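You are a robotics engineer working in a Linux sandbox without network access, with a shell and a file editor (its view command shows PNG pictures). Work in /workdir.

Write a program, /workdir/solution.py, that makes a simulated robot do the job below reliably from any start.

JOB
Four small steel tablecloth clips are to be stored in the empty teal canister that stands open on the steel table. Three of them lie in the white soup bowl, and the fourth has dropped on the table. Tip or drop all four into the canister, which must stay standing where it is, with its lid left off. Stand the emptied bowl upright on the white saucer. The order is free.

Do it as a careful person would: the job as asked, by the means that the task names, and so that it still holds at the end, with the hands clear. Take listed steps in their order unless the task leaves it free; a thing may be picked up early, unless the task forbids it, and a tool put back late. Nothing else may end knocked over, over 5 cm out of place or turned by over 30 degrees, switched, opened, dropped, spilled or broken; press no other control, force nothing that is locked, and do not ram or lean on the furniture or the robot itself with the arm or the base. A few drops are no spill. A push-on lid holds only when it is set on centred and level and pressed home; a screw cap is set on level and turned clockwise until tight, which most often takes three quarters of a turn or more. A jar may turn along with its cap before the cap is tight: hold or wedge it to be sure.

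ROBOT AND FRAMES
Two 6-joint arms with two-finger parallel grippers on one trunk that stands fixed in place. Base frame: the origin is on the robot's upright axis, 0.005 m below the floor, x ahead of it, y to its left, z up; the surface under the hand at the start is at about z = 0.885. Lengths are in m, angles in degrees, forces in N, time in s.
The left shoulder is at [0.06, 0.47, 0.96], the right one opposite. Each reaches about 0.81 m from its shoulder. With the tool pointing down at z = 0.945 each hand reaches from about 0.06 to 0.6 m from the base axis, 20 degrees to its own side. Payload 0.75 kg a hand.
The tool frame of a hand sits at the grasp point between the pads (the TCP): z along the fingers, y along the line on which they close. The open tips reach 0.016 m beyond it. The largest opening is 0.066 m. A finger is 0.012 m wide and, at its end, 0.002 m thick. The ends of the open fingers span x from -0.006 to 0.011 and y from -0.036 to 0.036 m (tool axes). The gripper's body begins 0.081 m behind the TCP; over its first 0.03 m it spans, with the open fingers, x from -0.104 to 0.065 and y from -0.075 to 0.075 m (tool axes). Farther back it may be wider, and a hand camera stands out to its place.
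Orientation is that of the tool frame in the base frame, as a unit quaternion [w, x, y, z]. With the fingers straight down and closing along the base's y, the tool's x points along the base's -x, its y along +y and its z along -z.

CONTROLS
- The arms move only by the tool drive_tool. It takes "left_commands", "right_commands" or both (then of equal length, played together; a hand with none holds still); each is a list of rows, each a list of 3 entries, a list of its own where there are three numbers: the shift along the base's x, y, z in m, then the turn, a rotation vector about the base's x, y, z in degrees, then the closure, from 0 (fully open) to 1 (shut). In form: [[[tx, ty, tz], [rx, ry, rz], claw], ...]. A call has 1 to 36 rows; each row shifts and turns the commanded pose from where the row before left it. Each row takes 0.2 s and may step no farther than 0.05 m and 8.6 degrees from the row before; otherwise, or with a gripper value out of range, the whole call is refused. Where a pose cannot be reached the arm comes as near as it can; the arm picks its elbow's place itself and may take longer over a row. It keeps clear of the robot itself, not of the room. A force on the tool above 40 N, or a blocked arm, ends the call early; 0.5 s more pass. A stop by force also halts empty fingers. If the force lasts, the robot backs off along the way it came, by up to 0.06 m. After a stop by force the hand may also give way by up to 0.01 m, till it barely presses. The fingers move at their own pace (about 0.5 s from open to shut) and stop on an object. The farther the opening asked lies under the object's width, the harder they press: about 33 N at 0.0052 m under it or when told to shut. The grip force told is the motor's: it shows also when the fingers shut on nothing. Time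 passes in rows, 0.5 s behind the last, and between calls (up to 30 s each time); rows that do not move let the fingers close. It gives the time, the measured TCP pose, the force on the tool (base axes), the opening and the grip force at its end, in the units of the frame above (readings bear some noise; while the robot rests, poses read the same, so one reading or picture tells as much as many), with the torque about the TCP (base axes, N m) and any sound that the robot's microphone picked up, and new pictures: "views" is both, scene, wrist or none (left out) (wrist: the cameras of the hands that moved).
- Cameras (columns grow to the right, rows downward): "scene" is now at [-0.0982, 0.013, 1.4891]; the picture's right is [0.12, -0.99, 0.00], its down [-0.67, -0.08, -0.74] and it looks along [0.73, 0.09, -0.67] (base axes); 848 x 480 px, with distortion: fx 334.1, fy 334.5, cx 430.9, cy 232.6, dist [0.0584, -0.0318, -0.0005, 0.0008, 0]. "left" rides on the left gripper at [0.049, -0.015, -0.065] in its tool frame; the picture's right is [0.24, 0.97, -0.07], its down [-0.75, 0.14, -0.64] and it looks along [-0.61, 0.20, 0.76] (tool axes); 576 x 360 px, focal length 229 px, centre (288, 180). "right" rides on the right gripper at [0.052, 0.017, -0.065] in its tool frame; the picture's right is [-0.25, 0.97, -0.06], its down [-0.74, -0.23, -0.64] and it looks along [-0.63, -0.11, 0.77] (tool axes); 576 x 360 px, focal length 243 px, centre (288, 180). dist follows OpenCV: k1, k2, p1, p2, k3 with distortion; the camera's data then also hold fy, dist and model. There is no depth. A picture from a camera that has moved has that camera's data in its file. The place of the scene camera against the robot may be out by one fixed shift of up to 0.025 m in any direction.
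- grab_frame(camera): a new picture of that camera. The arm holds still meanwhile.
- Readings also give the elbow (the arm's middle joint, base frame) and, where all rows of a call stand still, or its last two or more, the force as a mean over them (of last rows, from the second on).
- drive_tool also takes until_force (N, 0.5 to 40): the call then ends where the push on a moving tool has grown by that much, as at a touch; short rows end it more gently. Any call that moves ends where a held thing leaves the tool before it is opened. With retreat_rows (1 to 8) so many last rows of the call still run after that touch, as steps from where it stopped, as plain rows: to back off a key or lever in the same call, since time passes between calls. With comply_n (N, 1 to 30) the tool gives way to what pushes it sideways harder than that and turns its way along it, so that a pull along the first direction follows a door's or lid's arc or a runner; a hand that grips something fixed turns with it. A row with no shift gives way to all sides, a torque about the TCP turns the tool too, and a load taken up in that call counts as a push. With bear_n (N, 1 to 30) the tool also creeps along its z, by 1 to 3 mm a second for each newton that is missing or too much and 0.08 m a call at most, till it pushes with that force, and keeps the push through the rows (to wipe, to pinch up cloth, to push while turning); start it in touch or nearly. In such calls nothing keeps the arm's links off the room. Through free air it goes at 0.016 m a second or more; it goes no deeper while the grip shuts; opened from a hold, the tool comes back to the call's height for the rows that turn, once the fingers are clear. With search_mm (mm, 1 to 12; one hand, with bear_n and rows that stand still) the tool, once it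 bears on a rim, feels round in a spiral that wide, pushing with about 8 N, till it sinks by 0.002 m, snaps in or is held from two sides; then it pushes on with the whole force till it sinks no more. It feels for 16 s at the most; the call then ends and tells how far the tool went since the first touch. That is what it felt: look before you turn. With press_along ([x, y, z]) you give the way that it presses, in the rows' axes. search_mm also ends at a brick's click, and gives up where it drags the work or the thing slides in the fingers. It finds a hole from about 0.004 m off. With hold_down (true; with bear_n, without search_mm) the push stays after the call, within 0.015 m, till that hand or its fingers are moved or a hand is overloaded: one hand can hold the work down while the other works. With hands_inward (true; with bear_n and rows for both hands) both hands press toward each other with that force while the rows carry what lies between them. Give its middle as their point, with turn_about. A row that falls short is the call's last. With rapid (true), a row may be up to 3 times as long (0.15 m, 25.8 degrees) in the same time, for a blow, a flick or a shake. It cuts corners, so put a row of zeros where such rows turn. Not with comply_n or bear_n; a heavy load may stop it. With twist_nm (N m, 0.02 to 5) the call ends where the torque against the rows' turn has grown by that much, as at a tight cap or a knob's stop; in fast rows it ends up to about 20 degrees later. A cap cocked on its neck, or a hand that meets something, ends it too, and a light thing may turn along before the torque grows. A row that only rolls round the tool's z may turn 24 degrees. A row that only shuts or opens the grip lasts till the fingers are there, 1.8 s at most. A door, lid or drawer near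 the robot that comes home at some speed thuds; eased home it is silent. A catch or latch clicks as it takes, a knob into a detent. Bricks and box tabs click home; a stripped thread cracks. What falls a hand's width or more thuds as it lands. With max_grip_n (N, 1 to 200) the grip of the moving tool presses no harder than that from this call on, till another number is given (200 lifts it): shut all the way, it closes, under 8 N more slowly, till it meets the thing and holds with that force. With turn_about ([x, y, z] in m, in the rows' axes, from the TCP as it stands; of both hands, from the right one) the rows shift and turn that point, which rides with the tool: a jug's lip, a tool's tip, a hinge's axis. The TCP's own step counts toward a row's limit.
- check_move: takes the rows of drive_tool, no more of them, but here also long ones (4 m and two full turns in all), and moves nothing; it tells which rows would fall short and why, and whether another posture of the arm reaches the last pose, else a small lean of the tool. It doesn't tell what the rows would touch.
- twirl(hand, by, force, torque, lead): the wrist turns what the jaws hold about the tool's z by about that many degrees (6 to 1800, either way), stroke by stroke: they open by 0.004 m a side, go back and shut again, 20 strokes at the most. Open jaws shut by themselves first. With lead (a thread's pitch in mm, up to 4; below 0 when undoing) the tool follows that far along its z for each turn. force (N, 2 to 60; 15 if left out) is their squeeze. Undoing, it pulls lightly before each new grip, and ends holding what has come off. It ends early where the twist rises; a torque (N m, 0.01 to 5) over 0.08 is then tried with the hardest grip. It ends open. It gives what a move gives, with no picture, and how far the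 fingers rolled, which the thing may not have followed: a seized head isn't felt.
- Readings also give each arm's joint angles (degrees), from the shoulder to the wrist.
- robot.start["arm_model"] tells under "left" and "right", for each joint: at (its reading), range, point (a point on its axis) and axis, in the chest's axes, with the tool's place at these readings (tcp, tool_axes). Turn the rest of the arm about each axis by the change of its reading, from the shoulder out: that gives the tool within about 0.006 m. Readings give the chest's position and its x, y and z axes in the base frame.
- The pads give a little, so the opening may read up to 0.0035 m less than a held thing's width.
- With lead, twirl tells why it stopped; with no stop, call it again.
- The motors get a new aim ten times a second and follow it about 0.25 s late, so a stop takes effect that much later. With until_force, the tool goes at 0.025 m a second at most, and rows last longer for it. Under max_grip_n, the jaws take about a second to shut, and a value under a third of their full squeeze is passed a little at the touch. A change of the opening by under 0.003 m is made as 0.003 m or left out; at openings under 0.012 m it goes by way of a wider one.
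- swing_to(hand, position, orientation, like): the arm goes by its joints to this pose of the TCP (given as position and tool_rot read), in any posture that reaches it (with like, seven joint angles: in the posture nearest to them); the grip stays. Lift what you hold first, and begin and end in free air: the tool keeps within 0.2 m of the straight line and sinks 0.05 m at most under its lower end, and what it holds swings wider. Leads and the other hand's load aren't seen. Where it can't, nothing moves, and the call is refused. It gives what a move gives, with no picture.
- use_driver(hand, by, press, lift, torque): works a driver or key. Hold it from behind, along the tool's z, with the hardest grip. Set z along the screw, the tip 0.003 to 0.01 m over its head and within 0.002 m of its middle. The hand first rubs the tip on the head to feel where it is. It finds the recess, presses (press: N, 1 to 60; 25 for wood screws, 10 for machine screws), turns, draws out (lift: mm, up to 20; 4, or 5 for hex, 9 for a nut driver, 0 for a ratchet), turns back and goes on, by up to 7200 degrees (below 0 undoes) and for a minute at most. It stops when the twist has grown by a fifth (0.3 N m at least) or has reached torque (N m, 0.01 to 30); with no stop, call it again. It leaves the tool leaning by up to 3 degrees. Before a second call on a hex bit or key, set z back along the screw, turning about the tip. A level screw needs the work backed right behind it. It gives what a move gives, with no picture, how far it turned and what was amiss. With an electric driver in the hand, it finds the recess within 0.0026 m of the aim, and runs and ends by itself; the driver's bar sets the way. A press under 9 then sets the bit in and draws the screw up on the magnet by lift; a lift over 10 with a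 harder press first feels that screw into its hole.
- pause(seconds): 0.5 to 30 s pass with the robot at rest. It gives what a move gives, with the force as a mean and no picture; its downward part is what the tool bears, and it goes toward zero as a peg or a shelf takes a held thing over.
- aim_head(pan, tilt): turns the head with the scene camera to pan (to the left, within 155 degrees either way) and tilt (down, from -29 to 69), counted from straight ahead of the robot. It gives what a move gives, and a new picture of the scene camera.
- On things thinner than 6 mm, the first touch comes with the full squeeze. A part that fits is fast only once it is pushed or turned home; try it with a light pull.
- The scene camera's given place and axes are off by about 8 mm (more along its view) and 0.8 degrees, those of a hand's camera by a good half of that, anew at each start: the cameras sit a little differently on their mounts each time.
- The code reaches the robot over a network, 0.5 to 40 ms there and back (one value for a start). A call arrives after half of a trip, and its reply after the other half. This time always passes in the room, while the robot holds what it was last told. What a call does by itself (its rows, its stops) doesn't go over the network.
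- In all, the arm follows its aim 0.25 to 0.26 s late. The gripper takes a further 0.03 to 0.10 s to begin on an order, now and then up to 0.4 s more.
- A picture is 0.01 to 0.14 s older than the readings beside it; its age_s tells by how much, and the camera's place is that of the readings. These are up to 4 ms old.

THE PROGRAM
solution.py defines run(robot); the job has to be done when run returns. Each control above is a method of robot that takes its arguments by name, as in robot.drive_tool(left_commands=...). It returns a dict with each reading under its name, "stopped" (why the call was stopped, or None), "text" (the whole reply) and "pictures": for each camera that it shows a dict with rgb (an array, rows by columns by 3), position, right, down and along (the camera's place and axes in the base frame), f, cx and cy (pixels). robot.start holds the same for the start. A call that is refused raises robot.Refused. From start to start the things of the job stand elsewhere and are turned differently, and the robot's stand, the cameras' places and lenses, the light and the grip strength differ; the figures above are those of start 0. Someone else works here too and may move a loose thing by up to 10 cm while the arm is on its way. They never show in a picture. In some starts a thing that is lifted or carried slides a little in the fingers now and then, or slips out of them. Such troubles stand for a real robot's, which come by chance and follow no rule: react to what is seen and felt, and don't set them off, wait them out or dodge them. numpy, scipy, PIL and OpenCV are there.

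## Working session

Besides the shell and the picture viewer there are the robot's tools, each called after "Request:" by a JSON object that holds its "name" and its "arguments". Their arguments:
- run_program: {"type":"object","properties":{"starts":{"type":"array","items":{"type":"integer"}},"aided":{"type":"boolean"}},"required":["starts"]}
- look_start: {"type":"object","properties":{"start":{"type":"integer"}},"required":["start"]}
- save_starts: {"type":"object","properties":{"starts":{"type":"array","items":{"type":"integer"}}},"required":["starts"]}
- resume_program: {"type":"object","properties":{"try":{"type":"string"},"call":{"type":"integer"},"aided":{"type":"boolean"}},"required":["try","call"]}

Start 0 reads:
t: 0.0
left_position: [0.3004, 0.4704, 1.1573]
left_tool_rot: [-0.004, 0.0, 1.0, 0.0]
left_ft_force: [0.7, 0.1, -0.1]
left_wrist_torque: [0.02, -0.05, -0.01]
left_finger_gap: 0.0661
left_grasp_force: 0.0
left_joint angles: [-0.1, -19.2, 0.0, 91.0, 0.0, 108.8, -0.1]
left_elbow: [0.0183, 0.4699, 1.263]
right_position: [0.3008, -0.2911, 1.2071]
right_tool_rot: [-0.004, 0.001, 1.0, -0.004]
right_ft_force: [0.0, -0.8, 0.1]
right_wrist_torque: [0.01, 0.03, 0.04]
right_finger_gap: 0.0661
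right_grasp_force: 0.0
right_joint angles: [36.6, -3.9, 0.0, 65.3, 0.1, 119.2, 36.7]
right_elbow: [0.0908, -0.447, 1.2631]
chest position: [-0.0001, 0.0, 0.96]
chest axes: [[1.0, -0.0001, 0.0], [0.0001, 1.0, 0.0], [0.0, 0.0, 1.0]]
head pan, tilt: [6.8, 42.3]
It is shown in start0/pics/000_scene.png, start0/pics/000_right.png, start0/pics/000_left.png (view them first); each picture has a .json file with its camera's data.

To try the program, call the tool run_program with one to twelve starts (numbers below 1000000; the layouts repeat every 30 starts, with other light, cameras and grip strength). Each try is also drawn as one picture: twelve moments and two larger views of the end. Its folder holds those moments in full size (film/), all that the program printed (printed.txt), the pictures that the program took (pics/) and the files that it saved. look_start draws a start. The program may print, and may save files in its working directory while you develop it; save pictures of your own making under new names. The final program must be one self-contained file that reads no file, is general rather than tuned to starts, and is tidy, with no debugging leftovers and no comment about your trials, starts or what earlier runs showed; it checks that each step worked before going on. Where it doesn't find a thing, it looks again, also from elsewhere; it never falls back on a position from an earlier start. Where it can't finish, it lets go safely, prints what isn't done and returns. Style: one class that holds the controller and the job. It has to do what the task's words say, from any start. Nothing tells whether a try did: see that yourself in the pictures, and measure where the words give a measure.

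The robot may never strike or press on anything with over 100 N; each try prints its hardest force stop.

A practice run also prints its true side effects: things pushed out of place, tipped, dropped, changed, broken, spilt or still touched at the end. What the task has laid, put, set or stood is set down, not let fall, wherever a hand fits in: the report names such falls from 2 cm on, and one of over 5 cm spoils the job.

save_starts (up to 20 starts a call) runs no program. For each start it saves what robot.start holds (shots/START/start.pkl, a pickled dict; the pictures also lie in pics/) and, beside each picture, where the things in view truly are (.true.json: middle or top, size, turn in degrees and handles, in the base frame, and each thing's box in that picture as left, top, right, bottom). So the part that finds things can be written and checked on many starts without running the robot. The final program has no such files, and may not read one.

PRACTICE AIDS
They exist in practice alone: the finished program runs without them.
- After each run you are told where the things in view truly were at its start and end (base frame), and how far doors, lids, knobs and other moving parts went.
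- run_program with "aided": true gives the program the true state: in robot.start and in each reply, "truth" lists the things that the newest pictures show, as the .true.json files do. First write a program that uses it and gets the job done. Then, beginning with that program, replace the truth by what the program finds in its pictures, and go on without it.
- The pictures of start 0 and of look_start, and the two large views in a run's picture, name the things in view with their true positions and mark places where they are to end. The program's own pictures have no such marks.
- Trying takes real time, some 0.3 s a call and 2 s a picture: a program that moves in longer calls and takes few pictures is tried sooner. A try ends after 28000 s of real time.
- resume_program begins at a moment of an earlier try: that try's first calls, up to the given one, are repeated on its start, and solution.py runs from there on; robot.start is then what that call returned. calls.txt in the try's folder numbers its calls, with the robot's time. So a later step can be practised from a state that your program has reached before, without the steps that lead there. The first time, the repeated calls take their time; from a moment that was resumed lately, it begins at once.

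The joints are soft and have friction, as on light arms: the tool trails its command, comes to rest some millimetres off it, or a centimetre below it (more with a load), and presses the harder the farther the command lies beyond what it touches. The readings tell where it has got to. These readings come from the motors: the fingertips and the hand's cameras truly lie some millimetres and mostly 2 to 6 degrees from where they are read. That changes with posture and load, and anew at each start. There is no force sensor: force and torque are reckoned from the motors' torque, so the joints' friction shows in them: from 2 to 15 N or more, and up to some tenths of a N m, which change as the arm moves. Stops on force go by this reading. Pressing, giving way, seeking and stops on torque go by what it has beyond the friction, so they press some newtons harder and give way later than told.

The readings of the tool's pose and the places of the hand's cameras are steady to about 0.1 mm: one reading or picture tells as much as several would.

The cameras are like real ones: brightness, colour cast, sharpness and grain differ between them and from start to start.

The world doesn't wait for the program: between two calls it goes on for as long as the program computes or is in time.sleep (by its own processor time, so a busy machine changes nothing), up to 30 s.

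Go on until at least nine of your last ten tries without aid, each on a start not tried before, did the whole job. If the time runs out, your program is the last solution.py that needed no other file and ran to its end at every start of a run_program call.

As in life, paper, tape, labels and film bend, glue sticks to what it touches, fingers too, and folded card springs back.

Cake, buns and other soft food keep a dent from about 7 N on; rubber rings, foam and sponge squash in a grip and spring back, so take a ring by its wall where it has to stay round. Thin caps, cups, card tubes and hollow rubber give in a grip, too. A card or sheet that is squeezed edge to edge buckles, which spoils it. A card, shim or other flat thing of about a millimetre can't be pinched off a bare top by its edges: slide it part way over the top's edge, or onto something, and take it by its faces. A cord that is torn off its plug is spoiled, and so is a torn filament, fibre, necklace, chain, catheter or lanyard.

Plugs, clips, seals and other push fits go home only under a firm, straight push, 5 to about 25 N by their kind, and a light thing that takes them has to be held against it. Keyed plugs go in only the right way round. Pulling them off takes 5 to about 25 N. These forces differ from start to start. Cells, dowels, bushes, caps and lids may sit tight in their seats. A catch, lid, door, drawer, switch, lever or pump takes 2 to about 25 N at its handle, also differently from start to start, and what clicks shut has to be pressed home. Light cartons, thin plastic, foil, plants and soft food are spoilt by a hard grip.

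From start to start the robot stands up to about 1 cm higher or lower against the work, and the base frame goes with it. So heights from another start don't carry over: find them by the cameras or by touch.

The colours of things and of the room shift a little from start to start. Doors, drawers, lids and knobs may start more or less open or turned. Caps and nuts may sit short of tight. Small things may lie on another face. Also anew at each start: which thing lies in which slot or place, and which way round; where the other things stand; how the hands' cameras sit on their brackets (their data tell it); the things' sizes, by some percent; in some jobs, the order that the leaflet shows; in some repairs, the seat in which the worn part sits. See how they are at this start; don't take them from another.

```bash
cd /workdir && ls -laR . | head -50 && cat start0/pics/*.json; nproc; free -g; python3 -c "import sys;print(sys.version)"; pip list 2>/dev/null
```

```text
.:
total 16
drwxr-xr-x  4 agent agent 4096 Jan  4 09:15 .
drwxr-xr-x 22 root  root  4096 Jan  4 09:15 ..
drwxr-xr-x  2 agent agent 4096 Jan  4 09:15 pics
drwxr-xr-x  3 agent agent 4096 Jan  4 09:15 start0

./pics:
total 8
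drwxr-xr-x 2 agent agent 4096 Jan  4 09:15 .
drwxr-xr-x 4 agent agent 4096 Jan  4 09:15 ..

./start0:
total 12
drwxr-xr-x 3 agent agent 4096 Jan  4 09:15 .
drwxr-xr-x 4 agent agent 4096 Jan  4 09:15 ..
drwxr-xr-x 2 agent agent 4096 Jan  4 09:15 pics

./start0/pics:
total 1052
drwxr-xr-x 2 agent agent   4096 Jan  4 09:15 .
drwxr-xr-x 3 agent agent   4096 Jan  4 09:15 ..
-rw-r--r-- 1 agent agent    197 Jan  1  1970 000_left.json
-rw-r--r-- 1 agent agent 286167 Jan  1  1970 000_left.png
-rw-r--r-- 1 agent agent    198 Jan  1  1970 000_right.json
-rw-r--r-- 1 agent agent 281738 Jan  1  1970 000_right.png
-rw-r--r-- 1 agent agent    276 Jan  1  1970 000_scene.json
-rw-r--r-- 1 agent agent 485464 Jan  1  1970 000_scene.png
{"position": [0.2506, 0.455, 1.2219], "right": [-0.2396, 0.9684, 0.0694], "down": [0.7595, 0.1423, 0.6349], "along": [0.6049, 0.2048, -0.7695], "f": 228.8, "cx": 288.0, "cy": 180.0, "age_s": 0.042}{"position": [0.2491, -0.2736, 1.2725], "right": [0.2476, 0.9676, 0.0501], "down": [0.7432, -0.2229, 0.6309], "along": [0.6216, -0.119, -0.7743], "f": 243.0, "cx": 288.0, "cy": 180.0, "age_s": 0.03}{"position": [-0.0982, 0.013, 1.4891], "right": [0.1178, -0.993, 0.0], "down": [-0.6684, -0.0793, -0.7396], "along": [0.7344, 0.0871, -0.6731], "f": 334.1, "cx": 430.9, "cy": 232.6, "fy": 334.5, "dist": [0.0584, -0.0318, -0.0005, 0.0008, 0], "model": "radial", "age_s": 0.026}2
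               total        used        free      shared  buff/cache   available
Mem:               3           0           3           0           0           3
Swap:              0           0           0
3.13.15 (main, Aug  5 2026, 12:25:43) [GCC 15.3.0]
```

View /workdir/start0/pics/000_scene.png

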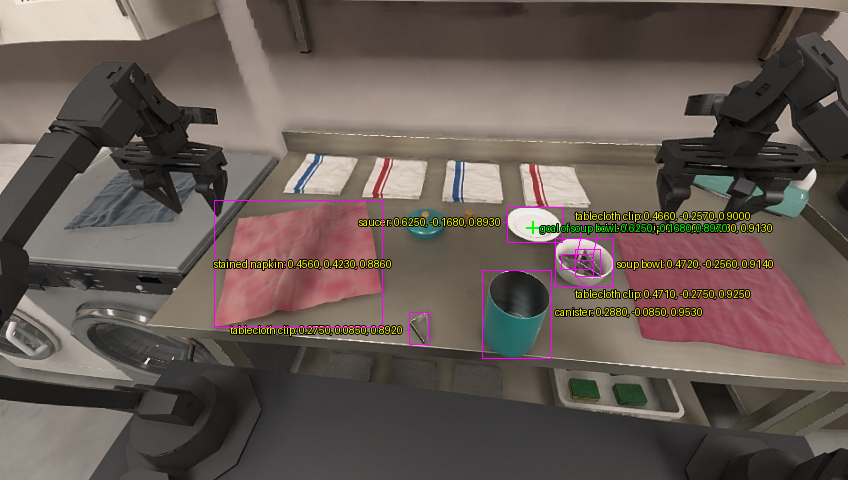

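View /workdir/start0/pics/000_right.png

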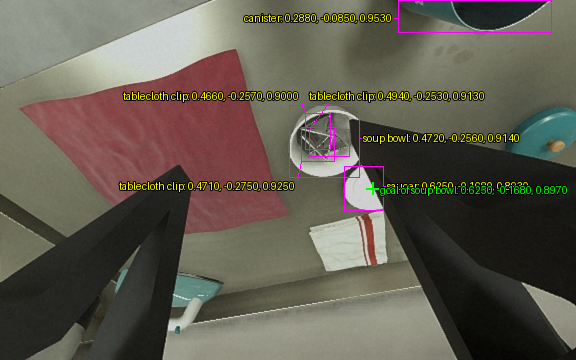

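View /workdir/start0/pics/000_left.png

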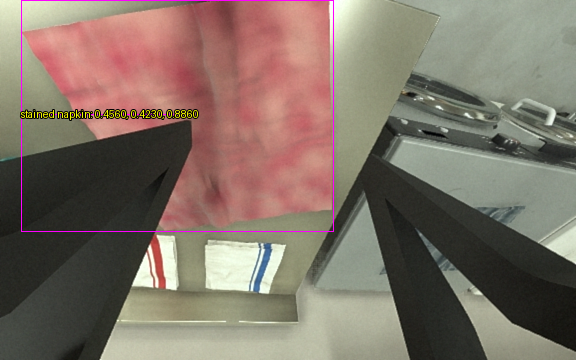

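Request:
{"name": "save_starts", "arguments": {"starts": [0,1,2,3,4,5,6,7,8,9,10,11,12,13,14,15,16,17,18,19]}}

```text
shots/0: start.pkl, pics/000_scene.true.json, pics/000_right.true.json, pics/000_left.true.json
shots/1: start.pkl, pics/000_scene.true.json, pics/000_right.true.json, pics/000_left.true.json
shots/2: start.pkl, pics/000_scene.true.json, pics/000_right.true.json, pics/000_left.true.json
shots/3: start.pkl, pics/000_scene.true.json, pics/000_right.true.json, pics/000_left.true.json
shots/4: start.pkl, pics/000_scene.true.json, pics/000_right.true.json, pics/000_left.true.json
shots/5: start.pkl, pics/000_scene.true.json, pics/000_right.true.json, pics/000_left.true.json
shots/6: start.pkl, pics/000_scene.true.json, pics/000_right.true.json, pics/000_left.true.json
shots/7: start.pkl, pics/000_scene.true.json, pics/000_right.true.json, pics/000_left.true.json
shots/8: start.pkl, pics/000_scene.true.json, pics/000_right.true.json, pics/000_left.true.json
shots/9: start.pkl, pics/000_scene.true.json, pics/000_right.true.json, pics/000_left.true.json
shots/10: start.pkl, pics/000_scene.true.json, pics/000_right.true.json, pics/000_left.true.json
shots/11: start.pkl, pics/000_scene.true.json, pics/000_right.true.json, pics/000_left.true.json
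shots/12: start.pkl, pics/000_scene.true.json, pics/000_right.true.json, pics/000_left.true.json
shots/13: start.pkl, pics/000_scene.true.json, pics/000_right.true.json, pics/000_left.true.json
shots/14: start.pkl, pics/000_scene.true.json, pics/000_right.true.json, pics/000_left.true.json
shots/15: start.pkl, pics/000_scene.true.json, pics/000_right.true.json, pics/000_left.true.json
shots/16: start.pkl, pics/000_scene.true.json, pics/000_right.true.json, pics/000_left.true.json
shots/17: start.pkl, pics/000_scene.true.json, pics/000_right.true.json, pics/000_left.true.json
shots/18: start.pkl, pics/000_scene.true.json, pics/000_right.true.json, pics/000_left.true.json
shots/19: start.pkl, pics/000_scene.true.json, pics/000_right.true.json, pics/000_left.true.json
```

Request:
{"name": "save_starts", "arguments": {"starts": [20,21,22,23,24,25,26,27,28,29]}}

```text
shots/20: start.pkl, pics/000_scene.true.json, pics/000_right.true.json, pics/000_left.true.json
shots/21: start.pkl, pics/000_scene.true.json, pics/000_right.true.json, pics/000_left.true.json
shots/22: start.pkl, pics/000_scene.true.json, pics/000_right.true.json, pics/000_left.true.json
shots/23: start.pkl, pics/000_scene.true.json, pics/000_right.true.json, pics/000_left.true.json
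shots/24: start.pkl, pics/000_scene.true.json, pics/000_right.true.json, pics/000_left.true.json
shots/25: start.pkl, pics/000_scene.true.json, pics/000_right.true.json, pics/000_left.true.json
shots/26: start.pkl, pics/000_scene.true.json, pics/000_right.true.json, pics/000_left.true.json
shots/27: start.pkl, pics/000_scene.true.json, pics/000_right.true.json, pics/000_left.true.json
shots/28: start.pkl, pics/000_scene.true.json, pics/000_right.true.json, pics/000_left.true.json
shots/29: start.pkl, pics/000_scene.true.json, pics/000_right.true.json, pics/000_left.true.json
```

```bash
cd /workdir && cat > tab.py <<'E'
import json,pickle,sys,glob,os
for s in sorted(int(x) for x in os.listdir('shots')):
    d=pickle.load(open(f'shots/{s}/start.pkl','rb'))
    t=json.load(open(f'shots/{s}/pics/000_scene.true.json'))['things']
    print('==',s,d['head pan, tilt'],d['left_position'],d['right_position'],d['chest position'])
    for x in t:
        if 'size' in x: print('   ',x['name'][-8:].ljust(9),x['centre'],x['size'],x['yaw'],x['tilt'],x['foot_top_z'])
        else: print('   ',x['name'],x['centre'])
E
python3 tab.py
```

```text
== 0 [6.8, 42.3] [0.3004, 0.4704, 1.1573] [0.3008, -0.2911, 1.2071] [-0.0001, 0.0, 0.96]
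    oth clip  [0.471, -0.275, 0.925] [0.054, 0.043, 0.014] -112.0 23 [0.905, 0.945]
    canister  [0.288, -0.085, 0.953] [0.106, 0.106, 0.135] -3.0 0 [0.885, 1.02]
    oth clip  [0.494, -0.253, 0.913] [0.054, 0.043, 0.014] -57.0 4 [0.904, 0.922]
    oth clip  [0.466, -0.257, 0.9] [0.054, 0.043, 0.014] 11.0 0 [0.893, 0.907]
    oth clip  [0.275, 0.085, 0.892] [0.054, 0.043, 0.014] -139.0 0 [0.885, 0.899]
    oup bowl  [0.472, -0.256, 0.914] [0.124, 0.118, 0.058] -88.0 0 [0.885, 0.943]
    saucer    [0.625, -0.168, 0.893] [0.144, 0.144, 0.016] -88.0 0 [0.885, 0.901]
    stained napkin [0.456, 0.423, 0.886]
== 1 [-6.0, 48.9] [0.2999, 0.4698, 1.1573] [0.2903, -0.336, 1.2097] [0.0, 0.0, 0.96]
    oth clip  [0.53, -0.363, 0.913] [0.052, 0.042, 0.014] -143.0 40 [0.888, 0.939]
    canister  [0.464, -0.14, 0.955] [0.106, 0.106, 0.135] 54.0 0 [0.887, 1.022]
    oth clip  [0.552, -0.334, 0.908] [0.052, 0.042, 0.014] -58.0 31 [0.884, 0.931]
    oth clip  [0.517, -0.323, 0.902] [0.052, 0.042, 0.014] 76.0 0 [0.895, 0.909]
    oth clip  [0.536, 0.082, 0.894] [0.052, 0.042, 0.014] 95.0 0 [0.887, 0.901]
    oup bowl  [0.526, -0.334, 0.916] [0.124, 0.118, 0.058] -92.0 0 [0.887, 0.945]
    saucer    [0.684, -0.236, 0.895] [0.144, 0.144, 0.016] -8.0 0 [0.887, 0.903]
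    stained napkin [0.549, 0.345, 0.888]
== 2 [4.2, 46.9] [0.3001, 0.4697, 1.1573] [0.2638, -0.2373, 1.2042] [-0.0001, -0.0, 0.9601]
    oth clip  [0.575, -0.256, 0.919] [0.05, 0.04, 0.013] -114.0 59 [0.891, 0.946]
    canister  [0.409, -0.148, 0.95] [0.106, 0.106, 0.135] 108.0 0 [0.882, 1.017]
    oth clip  [0.554, -0.259, 0.91] [0.05, 0.04, 0.013] -59.0 30 [0.89, 0.929]
    oth clip  [0.563, -0.279, 0.897] [0.05, 0.04, 0.013] -156.0 0 [0.89, 0.904]
    oth clip  [0.339, 0.108, 0.889] [0.05, 0.04, 0.013] 108.0 0 [0.882, 0.896]
    oup bowl  [0.561, -0.267, 0.911] [0.124, 0.118, 0.058] -83.0 0 [0.882, 0.94]
    saucer    [0.667, -0.144, 0.89] [0.144, 0.144, 0.016] -83.0 0 [0.882, 0.898]
    stained napkin [0.488, 0.408, 0.884]
== 3 [11.3, 51.9] [0.3005, 0.4706, 1.1576] [0.2768, -0.2223, 1.2045] [-0.0, -0.0, 0.9598]
    oth clip  [0.5, -0.273, 0.911] [0.053, 0.043, 0.014] -98.0 0 [0.904, 0.918]
    canister  [0.423, -0.073, 0.95] [0.106, 0.106, 0.135] -146.0 0 [0.883, 1.018]
    oth clip  [0.493, -0.234, 0.917] [0.053, 0.043, 0.014] -133.0 90 [0.891, 0.944]
    oth clip  [0.491, -0.26, 0.898] [0.053, 0.043, 0.014] 21.0 0 [0.891, 0.904]
    oth clip  [0.345, 0.109, 0.89] [0.053, 0.043, 0.014] -49.0 0 [0.883, 0.896]
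    oup bowl  [0.497, -0.259, 0.911] [0.124, 0.118, 0.058] -86.0 0 [0.883, 0.94]
    saucer    [0.647, -0.161, 0.891] [0.144, 0.144, 0.016] -172.0 0 [0.883, 0.899]
    stained napkin [0.457, 0.419, 0.884]
== 4 [16.7, 50.2] [0.3003, 0.47, 1.1578] [0.3002, -0.4697, 1.1574] [0.0002, 0.0, 0.9601]
    oth clip  [0.459, -0.136, 0.905] [0.052, 0.041, 0.013] -145.0 40 [0.879, 0.93]
    canister  [0.33, 0.112, 0.948] [0.106, 0.106, 0.135] 162.0 0 [0.88, 1.015]
    oth clip  [0.478, -0.106, 0.897] [0.052, 0.041, 0.013] -63.0 49 [0.869, 0.926]
    oth clip  [0.449, -0.107, 0.895] [0.052, 0.041, 0.013] -176.0 0 [0.888, 0.902]
    oth clip  [0.452, 0.206, 0.887] [0.052, 0.041, 0.013] 75.0 0 [0.88, 0.894]
    oup bowl  [0.456, -0.107, 0.909] [0.124, 0.118, 0.058] -93.0 0 [0.88, 0.938]
    saucer    [0.508, 0.072, 0.888] [0.144, 0.144, 0.016] 9.0 0 [0.88, 0.896]
    napkin [0.448, -0.397, 0.881]
    stained napkin [0.492, 0.571, 0.881]
== 5 [5.6, 52.9] [0.2862, 0.2099, 1.2014] [0.3002, -0.4693, 1.1579] [0.0, 0.0, 0.9602]
    oth clip  [0.469, 0.028, 0.919] [0.054, 0.043, 0.014] -114.0 22 [0.9, 0.939]
    canister  [0.417, 0.255, 0.947] [0.106, 0.106, 0.135] 173.0 0 [0.879, 1.014]
    oth clip  [0.492, 0.05, 0.908] [0.054, 0.043, 0.014] -57.0 2 [0.9, 0.916]
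    oth clip  [0.465, 0.047, 0.894] [0.054, 0.043, 0.014] 17.0 0 [0.887, 0.901]
    oup bowl  [0.47, 0.048, 0.908] [0.124, 0.118, 0.058] -88.0 0 [0.879, 0.937]
    saucer    [0.633, 0.17, 0.887] [0.144, 0.144, 0.016] 10.0 0 [0.879, 0.895]
    napkin [0.486, -0.243, 0.88]
== 6 [-11.5, 40.9] [0.3002, 0.4696, 1.1583] [0.2763, -0.3141, 1.2113] [-0.0, 0.0001, 0.9599]
    oth clip  [0.453, -0.33, 0.924] [0.051, 0.041, 0.013] -125.0 20 [0.907, 0.942]
    canister  [0.347, -0.157, 0.956] [0.106, 0.106, 0.135] 152.0 0 [0.888, 1.023]
    oth clip  [0.487, -0.317, 0.916] [0.051, 0.041, 0.013] -59.0 0 [0.91, 0.923]
    oth clip  [0.461, -0.326, 0.903] [0.051, 0.041, 0.013] -135.0 0 [0.896, 0.91]
    oth clip  [0.514, -0.052, 0.895] [0.051, 0.041, 0.013] -176.0 0 [0.888, 0.902]
    oup bowl  [0.459, -0.313, 0.917] [0.124, 0.118, 0.058] -95.0 0 [0.888, 0.946]
    saucer    [0.627, -0.249, 0.896] [0.144, 0.144, 0.016] -109.0 0 [0.888, 0.904]
    stained napkin [0.525, 0.363, 0.889]
== 7 [-22.2, 53.9] [0.3008, 0.4701, 1.1941] [0.2645, -0.2361, 1.1987] [0.0002, -0.0001, 0.96]
    oth clip  [0.47, -0.253, 0.89] [0.047, 0.037, 0.012] -108.0 0 [0.884, 0.896]
    canister  [0.448, -0.053, 0.943] [0.106, 0.106, 0.135] 166.0 0 [0.876, 1.011]
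    oth clip  [0.448, -0.248, 0.901] [0.047, 0.037, 0.012] -59.0 23 [0.884, 0.917]
    oth clip  [0.476, -0.222, 0.89] [0.047, 0.037, 0.012] 3.0 0 [0.884, 0.896]
    oth clip  [0.398, 0.078, 0.882] [0.047, 0.037, 0.012] -10.0 0 [0.876, 0.888]
    oup bowl  [0.461, -0.238, 0.905] [0.124, 0.118, 0.058] -95.0 0 [0.876, 0.934]
    saucer    [0.636, -0.125, 0.884] [0.144, 0.144, 0.016] -7.0 0 [0.876, 0.892]
    stained napkin [0.531, 0.437, 0.877]
== 8 [-5.6, 47.5] [0.3002, 0.4705, 1.1576] [0.2974, -0.1937, 1.206] [-0.0001, -0.0001, 0.96]
    oth clip  [0.462, -0.196, 0.92] [0.051, 0.041, 0.013] -122.0 23 [0.901, 0.939]
    canister  [0.333, -0.024, 0.952] [0.106, 0.106, 0.135] -172.0 0 [0.884, 1.019]
    oth clip  [0.49, -0.174, 0.912] [0.051, 0.041, 0.013] -60.0 0 [0.905, 0.919]
    oth clip  [0.46, -0.177, 0.899] [0.051, 0.041, 0.013] 48.0 0 [0.892, 0.906]
    oth clip  [0.426, 0.105, 0.891] [0.051, 0.041, 0.013] 110.0 0 [0.884, 0.898]
    oup bowl  [0.466, -0.177, 0.913] [0.124, 0.118, 0.058] -93.0 0 [0.884, 0.942]
    saucer    [0.642, -0.166, 0.892] [0.144, 0.144, 0.016] 0.0 0 [0.884, 0.9]
    stained napkin [0.505, 0.501, 0.885]
    napkin [0.457, -0.467, 0.885]
== 9 [10.6, 39.2] [0.3034, 0.289, 1.2031] [0.3, -0.4703, 1.1583] [0.0001, -0.0, 0.96]
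    oth clip  [0.535, 0.112, 0.917] [0.051, 0.041, 0.013] -119.0 24 [0.898, 0.937]
    canister  [0.404, 0.271, 0.948] [0.106, 0.106, 0.135] 94.0 0 [0.881, 1.016]
    oth clip  [0.562, 0.132, 0.909] [0.051, 0.041, 0.013] -65.0 0 [0.902, 0.915]
    oth clip  [0.534, 0.131, 0.895] [0.051, 0.041, 0.013] 51.0 0 [0.889, 0.902]
    oth clip  [0.518, 0.397, 0.887] [0.051, 0.041, 0.013] 61.0 0 [0.881, 0.894]
    oup bowl  [0.54, 0.13, 0.91] [0.124, 0.118, 0.058] -95.0 0 [0.881, 0.938]
    saucer    [0.72, 0.253, 0.889] [0.144, 0.144, 0.016] -87.0 0 [0.881, 0.897]
== 10 [-6.7, 35.6] [0.3002, 0.4698, 1.1577] [0.2889, -0.2055, 1.2096] [-0.0, -0.0001, 0.9601]
    oth clip  [0.514, -0.198, 0.906] [0.049, 0.04, 0.013] 168.0 131 [0.881, 0.932]
    canister  [0.378, 0.102, 0.956] [0.106, 0.106, 0.135] -85.0 0 [0.888, 1.023]
    oth clip  [0.502, -0.165, 0.915] [0.049, 0.04, 0.013] -52.0 25 [0.896, 0.934]
    oth clip  [0.516, -0.165, 0.903] [0.049, 0.04, 0.013] 20.0 0 [0.896, 0.909]
    oth clip  [0.494, 0.111, 0.895] [0.049, 0.04, 0.013] 97.0 0 [0.888, 0.901]
    oup bowl  [0.511, -0.176, 0.917] [0.124, 0.118, 0.058] -87.0 0 [0.888, 0.946]
    saucer    [0.659, -0.134, 0.896] [0.144, 0.144, 0.016] 178.0 0 [0.888, 0.904]
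    stained napkin [0.475, 0.502, 0.889]
== 11 [-17.3, 48.0] [0.3007, 0.4702, 1.1955] [0.2979, -0.2945, 1.1982] [0.0001, 0.0002, 0.96]
    oth clip  [0.504, -0.278, 0.89] [0.047, 0.038, 0.012] -94.0 0 [0.884, 0.896]
    canister  [0.392, -0.068, 0.943] [0.106, 0.106, 0.135] 155.0 0 [0.876, 1.011]
    oth clip  [0.498, -0.256, 0.902] [0.047, 0.038, 0.012] -54.0 0 [0.896, 0.909]
    oth clip  [0.5, -0.248, 0.89] [0.047, 0.038, 0.012] 21.0 0 [0.884, 0.896]
    oth clip  [0.451, 0.083, 0.882] [0.047, 0.038, 0.012] -91.0 0 [0.876, 0.888]
    oup bowl  [0.491, -0.266, 0.905] [0.124, 0.118, 0.058] -86.0 0 [0.876, 0.934]
    saucer    [0.659, -0.178, 0.884] [0.144, 0.144, 0.016] -2.0 0 [0.876, 0.892]
    stained napkin [0.451, 0.412, 0.877]
== 12 [20.1, 38.0] [0.2974, 0.1941, 1.205] [0.2998, -0.4699, 1.1579] [0.0, 0.0001, 0.9601]
    oth clip  [0.485, 0.019, 0.915] [0.054, 0.043, 0.014] -135.0 29 [0.893, 0.937]
    canister  [0.402, 0.195, 0.95] [0.106, 0.106, 0.135] -69.0 0 [0.883, 1.018]
    oth clip  [0.501, 0.059, 0.912] [0.054, 0.043, 0.014] -28.0 2 [0.904, 0.92]
    oth clip  [0.474, 0.048, 0.898] [0.054, 0.043, 0.014] 67.0 0 [0.891, 0.905]
    oth clip  [0.463, 0.308, 0.89] [0.054, 0.043, 0.014] -122.0 0 [0.883, 0.897]
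    oup bowl  [0.48, 0.048, 0.912] [0.124, 0.118, 0.058] -89.0 0 [0.883, 0.941]
    saucer    [0.635, 0.173, 0.891] [0.144, 0.144, 0.016] 9.0 0 [0.883, 0.899]
    napkin [0.488, -0.242, 0.883]
== 13 [11.1, 43.9] [0.3003, 0.4697, 1.1902] [0.2883, -0.206, 1.1939] [-0.0, -0.0, 0.9601]
    oth clip  [0.468, -0.171, 0.9] [0.051, 0.041, 0.013] -148.0 26 [0.879, 0.92]
    canister  [0.32, -0.021, 0.939] [0.106, 0.106, 0.135] -55.0 0 [0.872, 1.007]
    oth clip  [0.494, -0.14, 0.891] [0.051, 0.041, 0.013] -60.0 25 [0.871, 0.911]
    oth clip  [0.463, -0.141, 0.887] [0.051, 0.041, 0.013] -80.0 0 [0.88, 0.893]
    oth clip  [0.392, 0.262, 0.879] [0.051, 0.041, 0.013] 173.0 0 [0.872, 0.885]
    oup bowl  [0.469, -0.141, 0.901] [0.124, 0.118, 0.058] -90.0 0 [0.872, 0.93]
    saucer    [0.638, -0.092, 0.88] [0.144, 0.144, 0.016] 175.0 0 [0.872, 0.888]
    stained napkin [0.479, 0.539, 0.873]
    napkin [0.472, -0.431, 0.872]
== 14 [0.1, 51.8] [0.3005, 0.4697, 1.1572] [0.2817, -0.2155, 1.2061] [-0.0, 0.0, 0.96]
    oth clip  [0.464, -0.274, 0.898] [0.049, 0.039, 0.013] -132.0 0 [0.892, 0.904]
    canister  [0.352, -0.031, 0.951] [0.106, 0.106, 0.135] -100.0 0 [0.884, 1.019]
    oth clip  [0.474, -0.264, 0.911] [0.049, 0.039, 0.013] -89.0 0 [0.904, 0.917]
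    oth clip  [0.478, -0.247, 0.898] [0.049, 0.039, 0.013] -13.0 0 [0.892, 0.904]
    oth clip  [0.378, 0.159, 0.89] [0.049, 0.039, 0.013] -85.0 0 [0.884, 0.896]
    oup bowl  [0.459, -0.258, 0.913] [0.124, 0.118, 0.058] -95.0 0 [0.884, 0.941]
    saucer    [0.629, -0.174, 0.892] [0.144, 0.144, 0.016] 160.0 0 [0.884, 0.9]
    stained napkin [0.521, 0.418, 0.885]
== 15 [-3.6, 41.3] [0.3005, 0.4696, 1.1939] [0.2874, -0.3047, 1.1973] [-0.0001, -0.0, 0.96]
    oth clip  [0.539, -0.302, 0.903] [0.053, 0.042, 0.014] -100.0 0 [0.896, 0.91]
    canister  [0.451, -0.024, 0.942] [0.106, 0.106, 0.135] -153.0 0 [0.874, 1.009]
    oth clip  [0.514, -0.253, 0.913] [0.053, 0.042, 0.014] 102.0 114 [0.882, 0.944]
    oth clip  [0.529, -0.288, 0.889] [0.053, 0.042, 0.014] 26.0 0 [0.882, 0.896]
    oth clip  [0.439, 0.118, 0.881] [0.053, 0.042, 0.014] -109.0 0 [0.874, 0.888]
    oup bowl  [0.535, -0.286, 0.903] [0.124, 0.118, 0.058] -85.0 0 [0.874, 0.932]
    saucer    [0.697, -0.18, 0.882] [0.144, 0.144, 0.016] 102.0 0 [0.874, 0.89]
    stained napkin [0.481, 0.391, 0.876]
== 16 [22.1, 46.4] [0.2633, 0.3257, 1.2089] [0.3, -0.4701, 1.1577] [-0.0, 0.0001, 0.96]
    oth clip  [0.593, 0.26, 0.919] [0.05, 0.04, 0.013] -149.0 52 [0.895, 0.944]
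    canister  [0.423, 0.341, 0.954] [0.106, 0.106, 0.135] -34.0 0 [0.887, 1.022]
    oth clip  [0.573, 0.26, 0.914] [0.05, 0.04, 0.013] -54.0 35 [0.895, 0.934]
    oth clip  [0.58, 0.236, 0.901] [0.05, 0.04, 0.013] -149.0 0 [0.895, 0.908]
    oth clip  [0.503, 0.482, 0.893] [0.05, 0.04, 0.013] 45.0 0 [0.887, 0.9]
    oup bowl  [0.581, 0.25, 0.915] [0.124, 0.118, 0.058] -84.0 0 [0.887, 0.944]
    saucer    [0.734, 0.371, 0.895] [0.144, 0.144, 0.016] -7.0 0 [0.887, 0.903]
== 17 [20.5, 35.9] [0.2528, 0.1433, 1.2036] [0.3004, -0.4702, 1.1573] [-0.0001, 0.0001, 0.9599]
    oth clip  [0.53, -0.074, 0.91] [0.054, 0.043, 0.014] -120.0 0 [0.903, 0.917]
    canister  [0.43, 0.117, 0.949] [0.106, 0.106, 0.135] 147.0 0 [0.881, 1.016]
    oth clip  [0.515, -0.027, 0.92] [0.054, 0.043, 0.014] -170.0 93 [0.889, 0.951]
    oth clip  [0.514, -0.051, 0.896] [0.054, 0.043, 0.014] 0.0 0 [0.889, 0.903]
    oth clip  [0.344, 0.346, 0.888] [0.054, 0.043, 0.014] 61.0 0 [0.881, 0.895]
    oup bowl  [0.519, -0.051, 0.91] [0.124, 0.118, 0.058] -83.0 0 [0.881, 0.939]
    saucer    [0.637, 0.124, 0.889] [0.144, 0.144, 0.016] -171.0 0 [0.881, 0.897]
    napkin [0.558, -0.339, 0.882]
== 18 [-20.2, 51.1] [0.3002, 0.4695, 1.1575] [0.2891, -0.2063, 1.2033] [0.0001, 0.0001, 0.96]
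    oth clip  [0.574, -0.282, 0.91] [0.053, 0.043, 0.014] -103.0 0 [0.903, 0.917]
    canister  [0.435, -0.017, 0.949] [0.106, 0.106, 0.135] -164.0 0 [0.882, 1.017]
    oth clip  [0.551, -0.246, 0.922] [0.053, 0.043, 0.014] -125.0 91 [0.89, 0.954]
    oth clip  [0.558, -0.267, 0.897] [0.053, 0.043, 0.014] 13.0 0 [0.89, 0.903]
    oth clip  [0.35, 0.135, 0.889] [0.053, 0.043, 0.014] -30.0 0 [0.882, 0.895]
    oup bowl  [0.558, -0.265, 0.91] [0.124, 0.118, 0.058] -84.0 0 [0.882, 0.939]
    saucer    [0.698, -0.172, 0.89] [0.144, 0.144, 0.016] -170.0 0 [0.882, 0.898]
    stained napkin [0.489, 0.411, 0.883]
== 19 [12.6, 56.4] [0.3004, 0.4702, 1.1899] [0.2691, -0.2309, 1.1932] [0.0, 0.0, 0.9601]
    oth clip  [0.446, -0.236, 0.899] [0.051, 0.041, 0.013] -144.0 25 [0.879, 0.919]
    canister  [0.301, 0.019, 0.939] [0.106, 0.106, 0.135] 132.0 0 [0.871, 1.006]
    oth clip  [0.469, -0.203, 0.891] [0.051, 0.041, 0.013] -61.0 24 [0.872, 0.911]
    oth clip  [0.44, -0.205, 0.886] [0.051, 0.041, 0.013] -95.0 0 [0.879, 0.893]
    oth clip  [0.471, 0.092, 0.878] [0.051, 0.041, 0.013] -35.0 0 [0.871, 0.885]
    oup bowl  [0.446, -0.205, 0.9] [0.124, 0.118, 0.058] -90.0 0 [0.871, 0.929]
    saucer    [0.566, -0.095, 0.879] [0.144, 0.144, 0.016] -90.0 0 [0.871, 0.887]
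    stained napkin [0.45, 0.474, 0.873]
== 20 [-6.3, 39.6] [0.3007, 0.4693, 1.1918] [0.2509, -0.1463, 1.1931] [-0.0, -0.0, 0.96]
    oth clip  [0.46, -0.135, 0.903] [0.051, 0.041, 0.013] -123.0 38 [0.879, 0.928]
    canister  [0.37, 0.085, 0.938] [0.106, 0.106, 0.135] -16.0 0 [0.871, 1.006]
    oth clip  [0.488, -0.115, 0.899] [0.051, 0.041, 0.013] -61.0 0 [0.892, 0.905]
    oth clip  [0.459, -0.118, 0.886] [0.051, 0.041, 0.013] 148.0 0 [0.879, 0.892]
    oth clip  [0.449, 0.293, 0.878] [0.051, 0.041, 0.013] 30.0 0 [0.871, 0.884]
    oup bowl  [0.465, -0.118, 0.9] [0.124, 0.118, 0.058] -93.0 0 [0.871, 0.929]
    saucer    [0.635, -0.099, 0.879] [0.144, 0.144, 0.016] 83.0 0 [0.871, 0.887]
    stained napkin [0.51, 0.56, 0.872]
== 21 [-9.3, 42.4] [0.3002, 0.47, 1.1575] [0.2521, -0.1432, 1.2065] [0.0001, 0.0001, 0.9599]
    oth clip  [0.448, -0.2, 0.911] [0.05, 0.04, 0.013] -161.0 25 [0.892, 0.929]
    canister  [0.35, 0.004, 0.952] [0.106, 0.106, 0.135] -55.0 0 [0.884, 1.019]
    oth clip  [0.436, -0.198, 0.902] [0.05, 0.04, 0.013] -64.0 24 [0.884, 0.92]
    oth clip  [0.43, -0.206, 0.899] [0.05, 0.04, 0.013] -57.0 0 [0.892, 0.906]
    oth clip  [0.419, 0.22, 0.891] [0.05, 0.04, 0.013] 21.0 0 [0.884, 0.898]
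    oup bowl  [0.436, -0.205, 0.913] [0.124, 0.118, 0.058] -91.0 0 [0.884, 0.942]
    saucer    [0.599, -0.094, 0.892] [0.144, 0.144, 0.016] -85.0 0 [0.884, 0.9]
    stained napkin [0.453, 0.474, 0.886]
== 22 [6.1, 56.0] [0.3002, 0.4703, 1.1585] [0.2703, -0.2296, 1.2068] [0.0001, 0.0001, 0.9599]
    oth clip  [0.542, -0.265, 0.913] [0.053, 0.042, 0.014] 89.0 0 [0.907, 0.92]
    canister  [0.435, -0.111, 0.952] [0.106, 0.106, 0.135] -179.0 0 [0.885, 1.02]
    oth clip  [0.533, -0.247, 0.924] [0.053, 0.042, 0.014] -102.0 75 [0.893, 0.956]
    oth clip  [0.546, -0.269, 0.9] [0.053, 0.042, 0.014] -144.0 0 [0.893, 0.907]
    oth clip  [0.444, 0.054, 0.892] [0.053, 0.042, 0.014] -119.0 0 [0.885, 0.899]
    oup bowl  [0.546, -0.265, 0.914] [0.124, 0.118, 0.058] -83.0 0 [0.885, 0.942]
    saucer    [0.683, -0.162, 0.893] [0.144, 0.144, 0.016] 11.0 0 [0.885, 0.901]
    stained napkin [0.473, 0.41, 0.886]
== 23 [9.1, 52.7] [0.3004, 0.4707, 1.1904] [0.2513, -0.1449, 1.192] [-0.0, 0.0, 0.96]
    oth clip  [0.491, -0.171, 0.884] [0.049, 0.039, 0.013] -127.0 0 [0.878, 0.891]
    canister  [0.37, 0.101, 0.938] [0.106, 0.106, 0.135] 111.0 0 [0.87, 1.005]
    oth clip  [0.483, -0.141, 0.896] [0.049, 0.039, 0.013] -89.0 23 [0.878, 0.913]
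    oth clip  [0.502, -0.143, 0.884] [0.049, 0.039, 0.013] -7.0 0 [0.878, 0.891]
    oth clip  [0.492, 0.257, 0.876] [0.049, 0.039, 0.013] 136.0 0 [0.87, 0.883]
    oup bowl  [0.486, -0.15, 0.899] [0.124, 0.118, 0.058] -94.0 0 [0.87, 0.928]
    saucer    [0.637, -0.095, 0.878] [0.144, 0.144, 0.016] -5.0 0 [0.87, 0.886]
    stained napkin [0.535, 0.527, 0.871]
== 24 [-26.3, 53.2] [0.2999, 0.4708, 1.1581] [0.2962, -0.2954, 1.2012] [0.0, -0.0, 0.96]
    oth clip  [0.545, -0.297, 0.916] [0.052, 0.042, 0.014] -109.0 25 [0.896, 0.936]
    canister  [0.422, -0.08, 0.946] [0.106, 0.106, 0.135] 2.0 0 [0.878, 1.013]
    oth clip  [0.567, -0.275, 0.907] [0.052, 0.042, 0.014] -56.0 0 [0.9, 0.913]
    oth clip  [0.54, -0.279, 0.893] [0.052, 0.042, 0.014] 52.0 0 [0.886, 0.9]
    oth clip  [0.357, 0.023, 0.885] [0.052, 0.042, 0.014] 45.0 0 [0.878, 0.892]
    oup bowl  [0.545, -0.277, 0.907] [0.124, 0.118, 0.058] -84.0 0 [0.878, 0.936]
    saucer    [0.703, -0.175, 0.886] [0.144, 0.144, 0.016] 15.0 0 [0.878, 0.894]
    stained napkin [0.484, 0.399, 0.879]
== 25 [12.2, 54.7] [0.3001, 0.4695, 1.1579] [0.2998, -0.4704, 1.1578] [0.0, -0.0, 0.9599]
    oth clip  [0.488, -0.164, 0.899] [0.047, 0.037, 0.012] -100.0 0 [0.893, 0.905]
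    canister  [0.318, 0.058, 0.952] [0.106, 0.106, 0.135] 24.0 0 [0.885, 1.02]
    oth clip  [0.465, -0.162, 0.909] [0.047, 0.037, 0.012] -51.0 23 [0.893, 0.926]
    oth clip  [0.489, -0.132, 0.899] [0.047, 0.037, 0.012] 12.0 0 [0.893, 0.905]
    oth clip  [0.483, 0.194, 0.891] [0.047, 0.037, 0.012] 170.0 0 [0.885, 0.897]
    oup bowl  [0.477, -0.152, 0.914] [0.124, 0.118, 0.058] -88.0 0 [0.885, 0.942]
    saucer    [0.518, 0.027, 0.893] [0.144, 0.144, 0.016] 1.0 0 [0.885, 0.901]
    stained napkin [0.456, 0.527, 0.886]
    napkin [0.494, -0.442, 0.885]
== 26 [10.9, 51.8] [0.3001, 0.4702, 1.1571] [0.2971, -0.1951, 1.2086] [0.0001, 0.0, 0.9599]
    oth clip  [0.512, -0.189, 0.915] [0.053, 0.042, 0.014] 80.0 0 [0.908, 0.922]
    canister  [0.404, 0.01, 0.954] [0.106, 0.106, 0.135] -132.0 0 [0.886, 1.021]
    oth clip  [0.508, -0.176, 0.927] [0.053, 0.042, 0.014] -70.0 53 [0.899, 0.956]
    oth clip  [0.515, -0.195, 0.901] [0.053, 0.042, 0.014] -161.0 0 [0.894, 0.908]
    oth clip  [0.323, 0.175, 0.893] [0.053, 0.042, 0.014] -96.0 0 [0.886, 0.9]
    oup bowl  [0.516, -0.191, 0.915] [0.124, 0.118, 0.058] -87.0 0 [0.886, 0.944]
    saucer    [0.681, -0.184, 0.894] [0.144, 0.144, 0.016] -176.0 0 [0.886, 0.902]
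    stained napkin [0.482, 0.487, 0.888]
== 27 [-11.8, 41.8] [0.3005, 0.4704, 1.1899] [0.2883, -0.2067, 1.192] [-0.0002, -0.0001, 0.9599]
    oth clip  [0.498, -0.247, 0.884] [0.046, 0.037, 0.012] -104.0 0 [0.878, 0.89]
    canister  [0.423, -0.073, 0.938] [0.106, 0.106, 0.135] -143.0 0 [0.87, 1.005]
    oth clip  [0.475, -0.243, 0.895] [0.046, 0.037, 0.012] -54.0 23 [0.878, 0.911]
    oth clip  [0.501, -0.215, 0.884] [0.046, 0.037, 0.012] 8.0 0 [0.878, 0.89]
    oth clip  [0.424, 0.147, 0.876] [0.046, 0.037, 0.012] -8.0 0 [0.87, 0.882]
    oup bowl  [0.488, -0.234, 0.899] [0.124, 0.118, 0.058] -92.0 0 [0.87, 0.928]
    saucer    [0.647, -0.226, 0.878] [0.144, 0.144, 0.016] 174.0 0 [0.87, 0.886]
    stained napkin [0.514, 0.445, 0.871]
== 28 [23.0, 54.5] [0.2607, 0.1282, 1.1972] [0.3003, -0.4704, 1.1574] [0.0001, -0.0, 0.96]
    oth clip  [0.512, -0.067, 0.911] [0.051, 0.041, 0.013] -111.0 24 [0.892, 0.931]
    canister  [0.371, 0.101, 0.942] [0.106, 0.106, 0.135] -77.0 0 [0.875, 1.01]
    oth clip  [0.534, -0.043, 0.903] [0.051, 0.041, 0.013] -53.0 0 [0.896, 0.909]
    oth clip  [0.516, -0.041, 0.889] [0.051, 0.041, 0.013] 152.0 0 [0.883, 0.896]
    oth clip  [0.396, 0.255, 0.881] [0.051, 0.041, 0.013] -60.0 0 [0.875, 0.888]
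    oup bowl  [0.513, -0.048, 0.904] [0.124, 0.118, 0.058] -83.0 0 [0.875, 0.932]
    saucer    [0.619, 0.075, 0.883] [0.144, 0.144, 0.016] -83.0 0 [0.875, 0.891]
    napkin [0.551, -0.336, 0.875]
== 29 [18.0, 43.5] [0.2646, 0.1205, 1.193] [0.2532, -0.1426, 1.1931] [0.0001, 0.0001, 0.96]
    oth clip  [0.521, -0.143, 0.897] [0.05, 0.04, 0.013] -148.0 132 [0.87, 0.924]
    canister  [0.376, 0.025, 0.939] [0.106, 0.106, 0.135] -55.0 0 [0.871, 1.006]
    oth clip  [0.49, -0.126, 0.894] [0.05, 0.04, 0.013] -55.0 20 [0.879, 0.909]
    oth clip  [0.491, -0.126, 0.886] [0.05, 0.04, 0.013] 117.0 0 [0.879, 0.893]
    oth clip  [0.498, 0.3, 0.878] [0.05, 0.04, 0.013] 18.0 0 [0.871, 0.885]
    oup bowl  [0.5, -0.13, 0.9] [0.124, 0.118, 0.058] -85.0 0 [0.871, 0.929]
    saucer    [0.601, 0.04, 0.879] [0.144, 0.144, 0.016] -86.0 0 [0.871, 0.887]
```

```bash
cd /workdir && mkdir -p v && cat > mont.py <<'E'
import sys,cv2,numpy as np
def mont(ims,cols,out,labels=None):
    h=max(i.shape[0] for i in ims);w=max(i.shape[1] for i in ims)
    rows=(len(ims)+cols-1)//cols
    M=np.zeros((rows*h,cols*w,3),np.uint8)
    for k,i in enumerate(ims):
        i=i.copy()
        if i.ndim==2: i=cv2.cvtColor(i,cv2.COLOR_GRAY2BGR)
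        if labels: cv2.putText(i,str(labels[k]),(4,16),0,.5,(0,255,255),1)
        M[k//cols*h:k//cols*h+i.shape[0],k%cols*w:k%cols*w+i.shape[1]]=i
    cv2.imwrite(out,M)
if __name__=='__main__':
    out=sys.argv[1];cols=int(sys.argv[2]);sc=float(sys.argv[3])
    ims=[cv2.resize(cv2.imread(f),None,fx=sc,fy=sc,interpolation=cv2.INTER_AREA if sc<1 else cv2.INTER_CUBIC) for f in sys.argv[4:]]
    mont(ims,cols,out,[f[-34:] for f in sys.argv[4:]])
E
python3 mont.py v/a.png 2 1 shots/{1,2,4,5,9,16}/pics/000_scene.png; python3 mont.py v/b.png 3 1 shots/{1,2,3,8,10,13}/pics/000_right.png shots/{5,9,16}/pics/000_left.png
```

```text
(no output)
```

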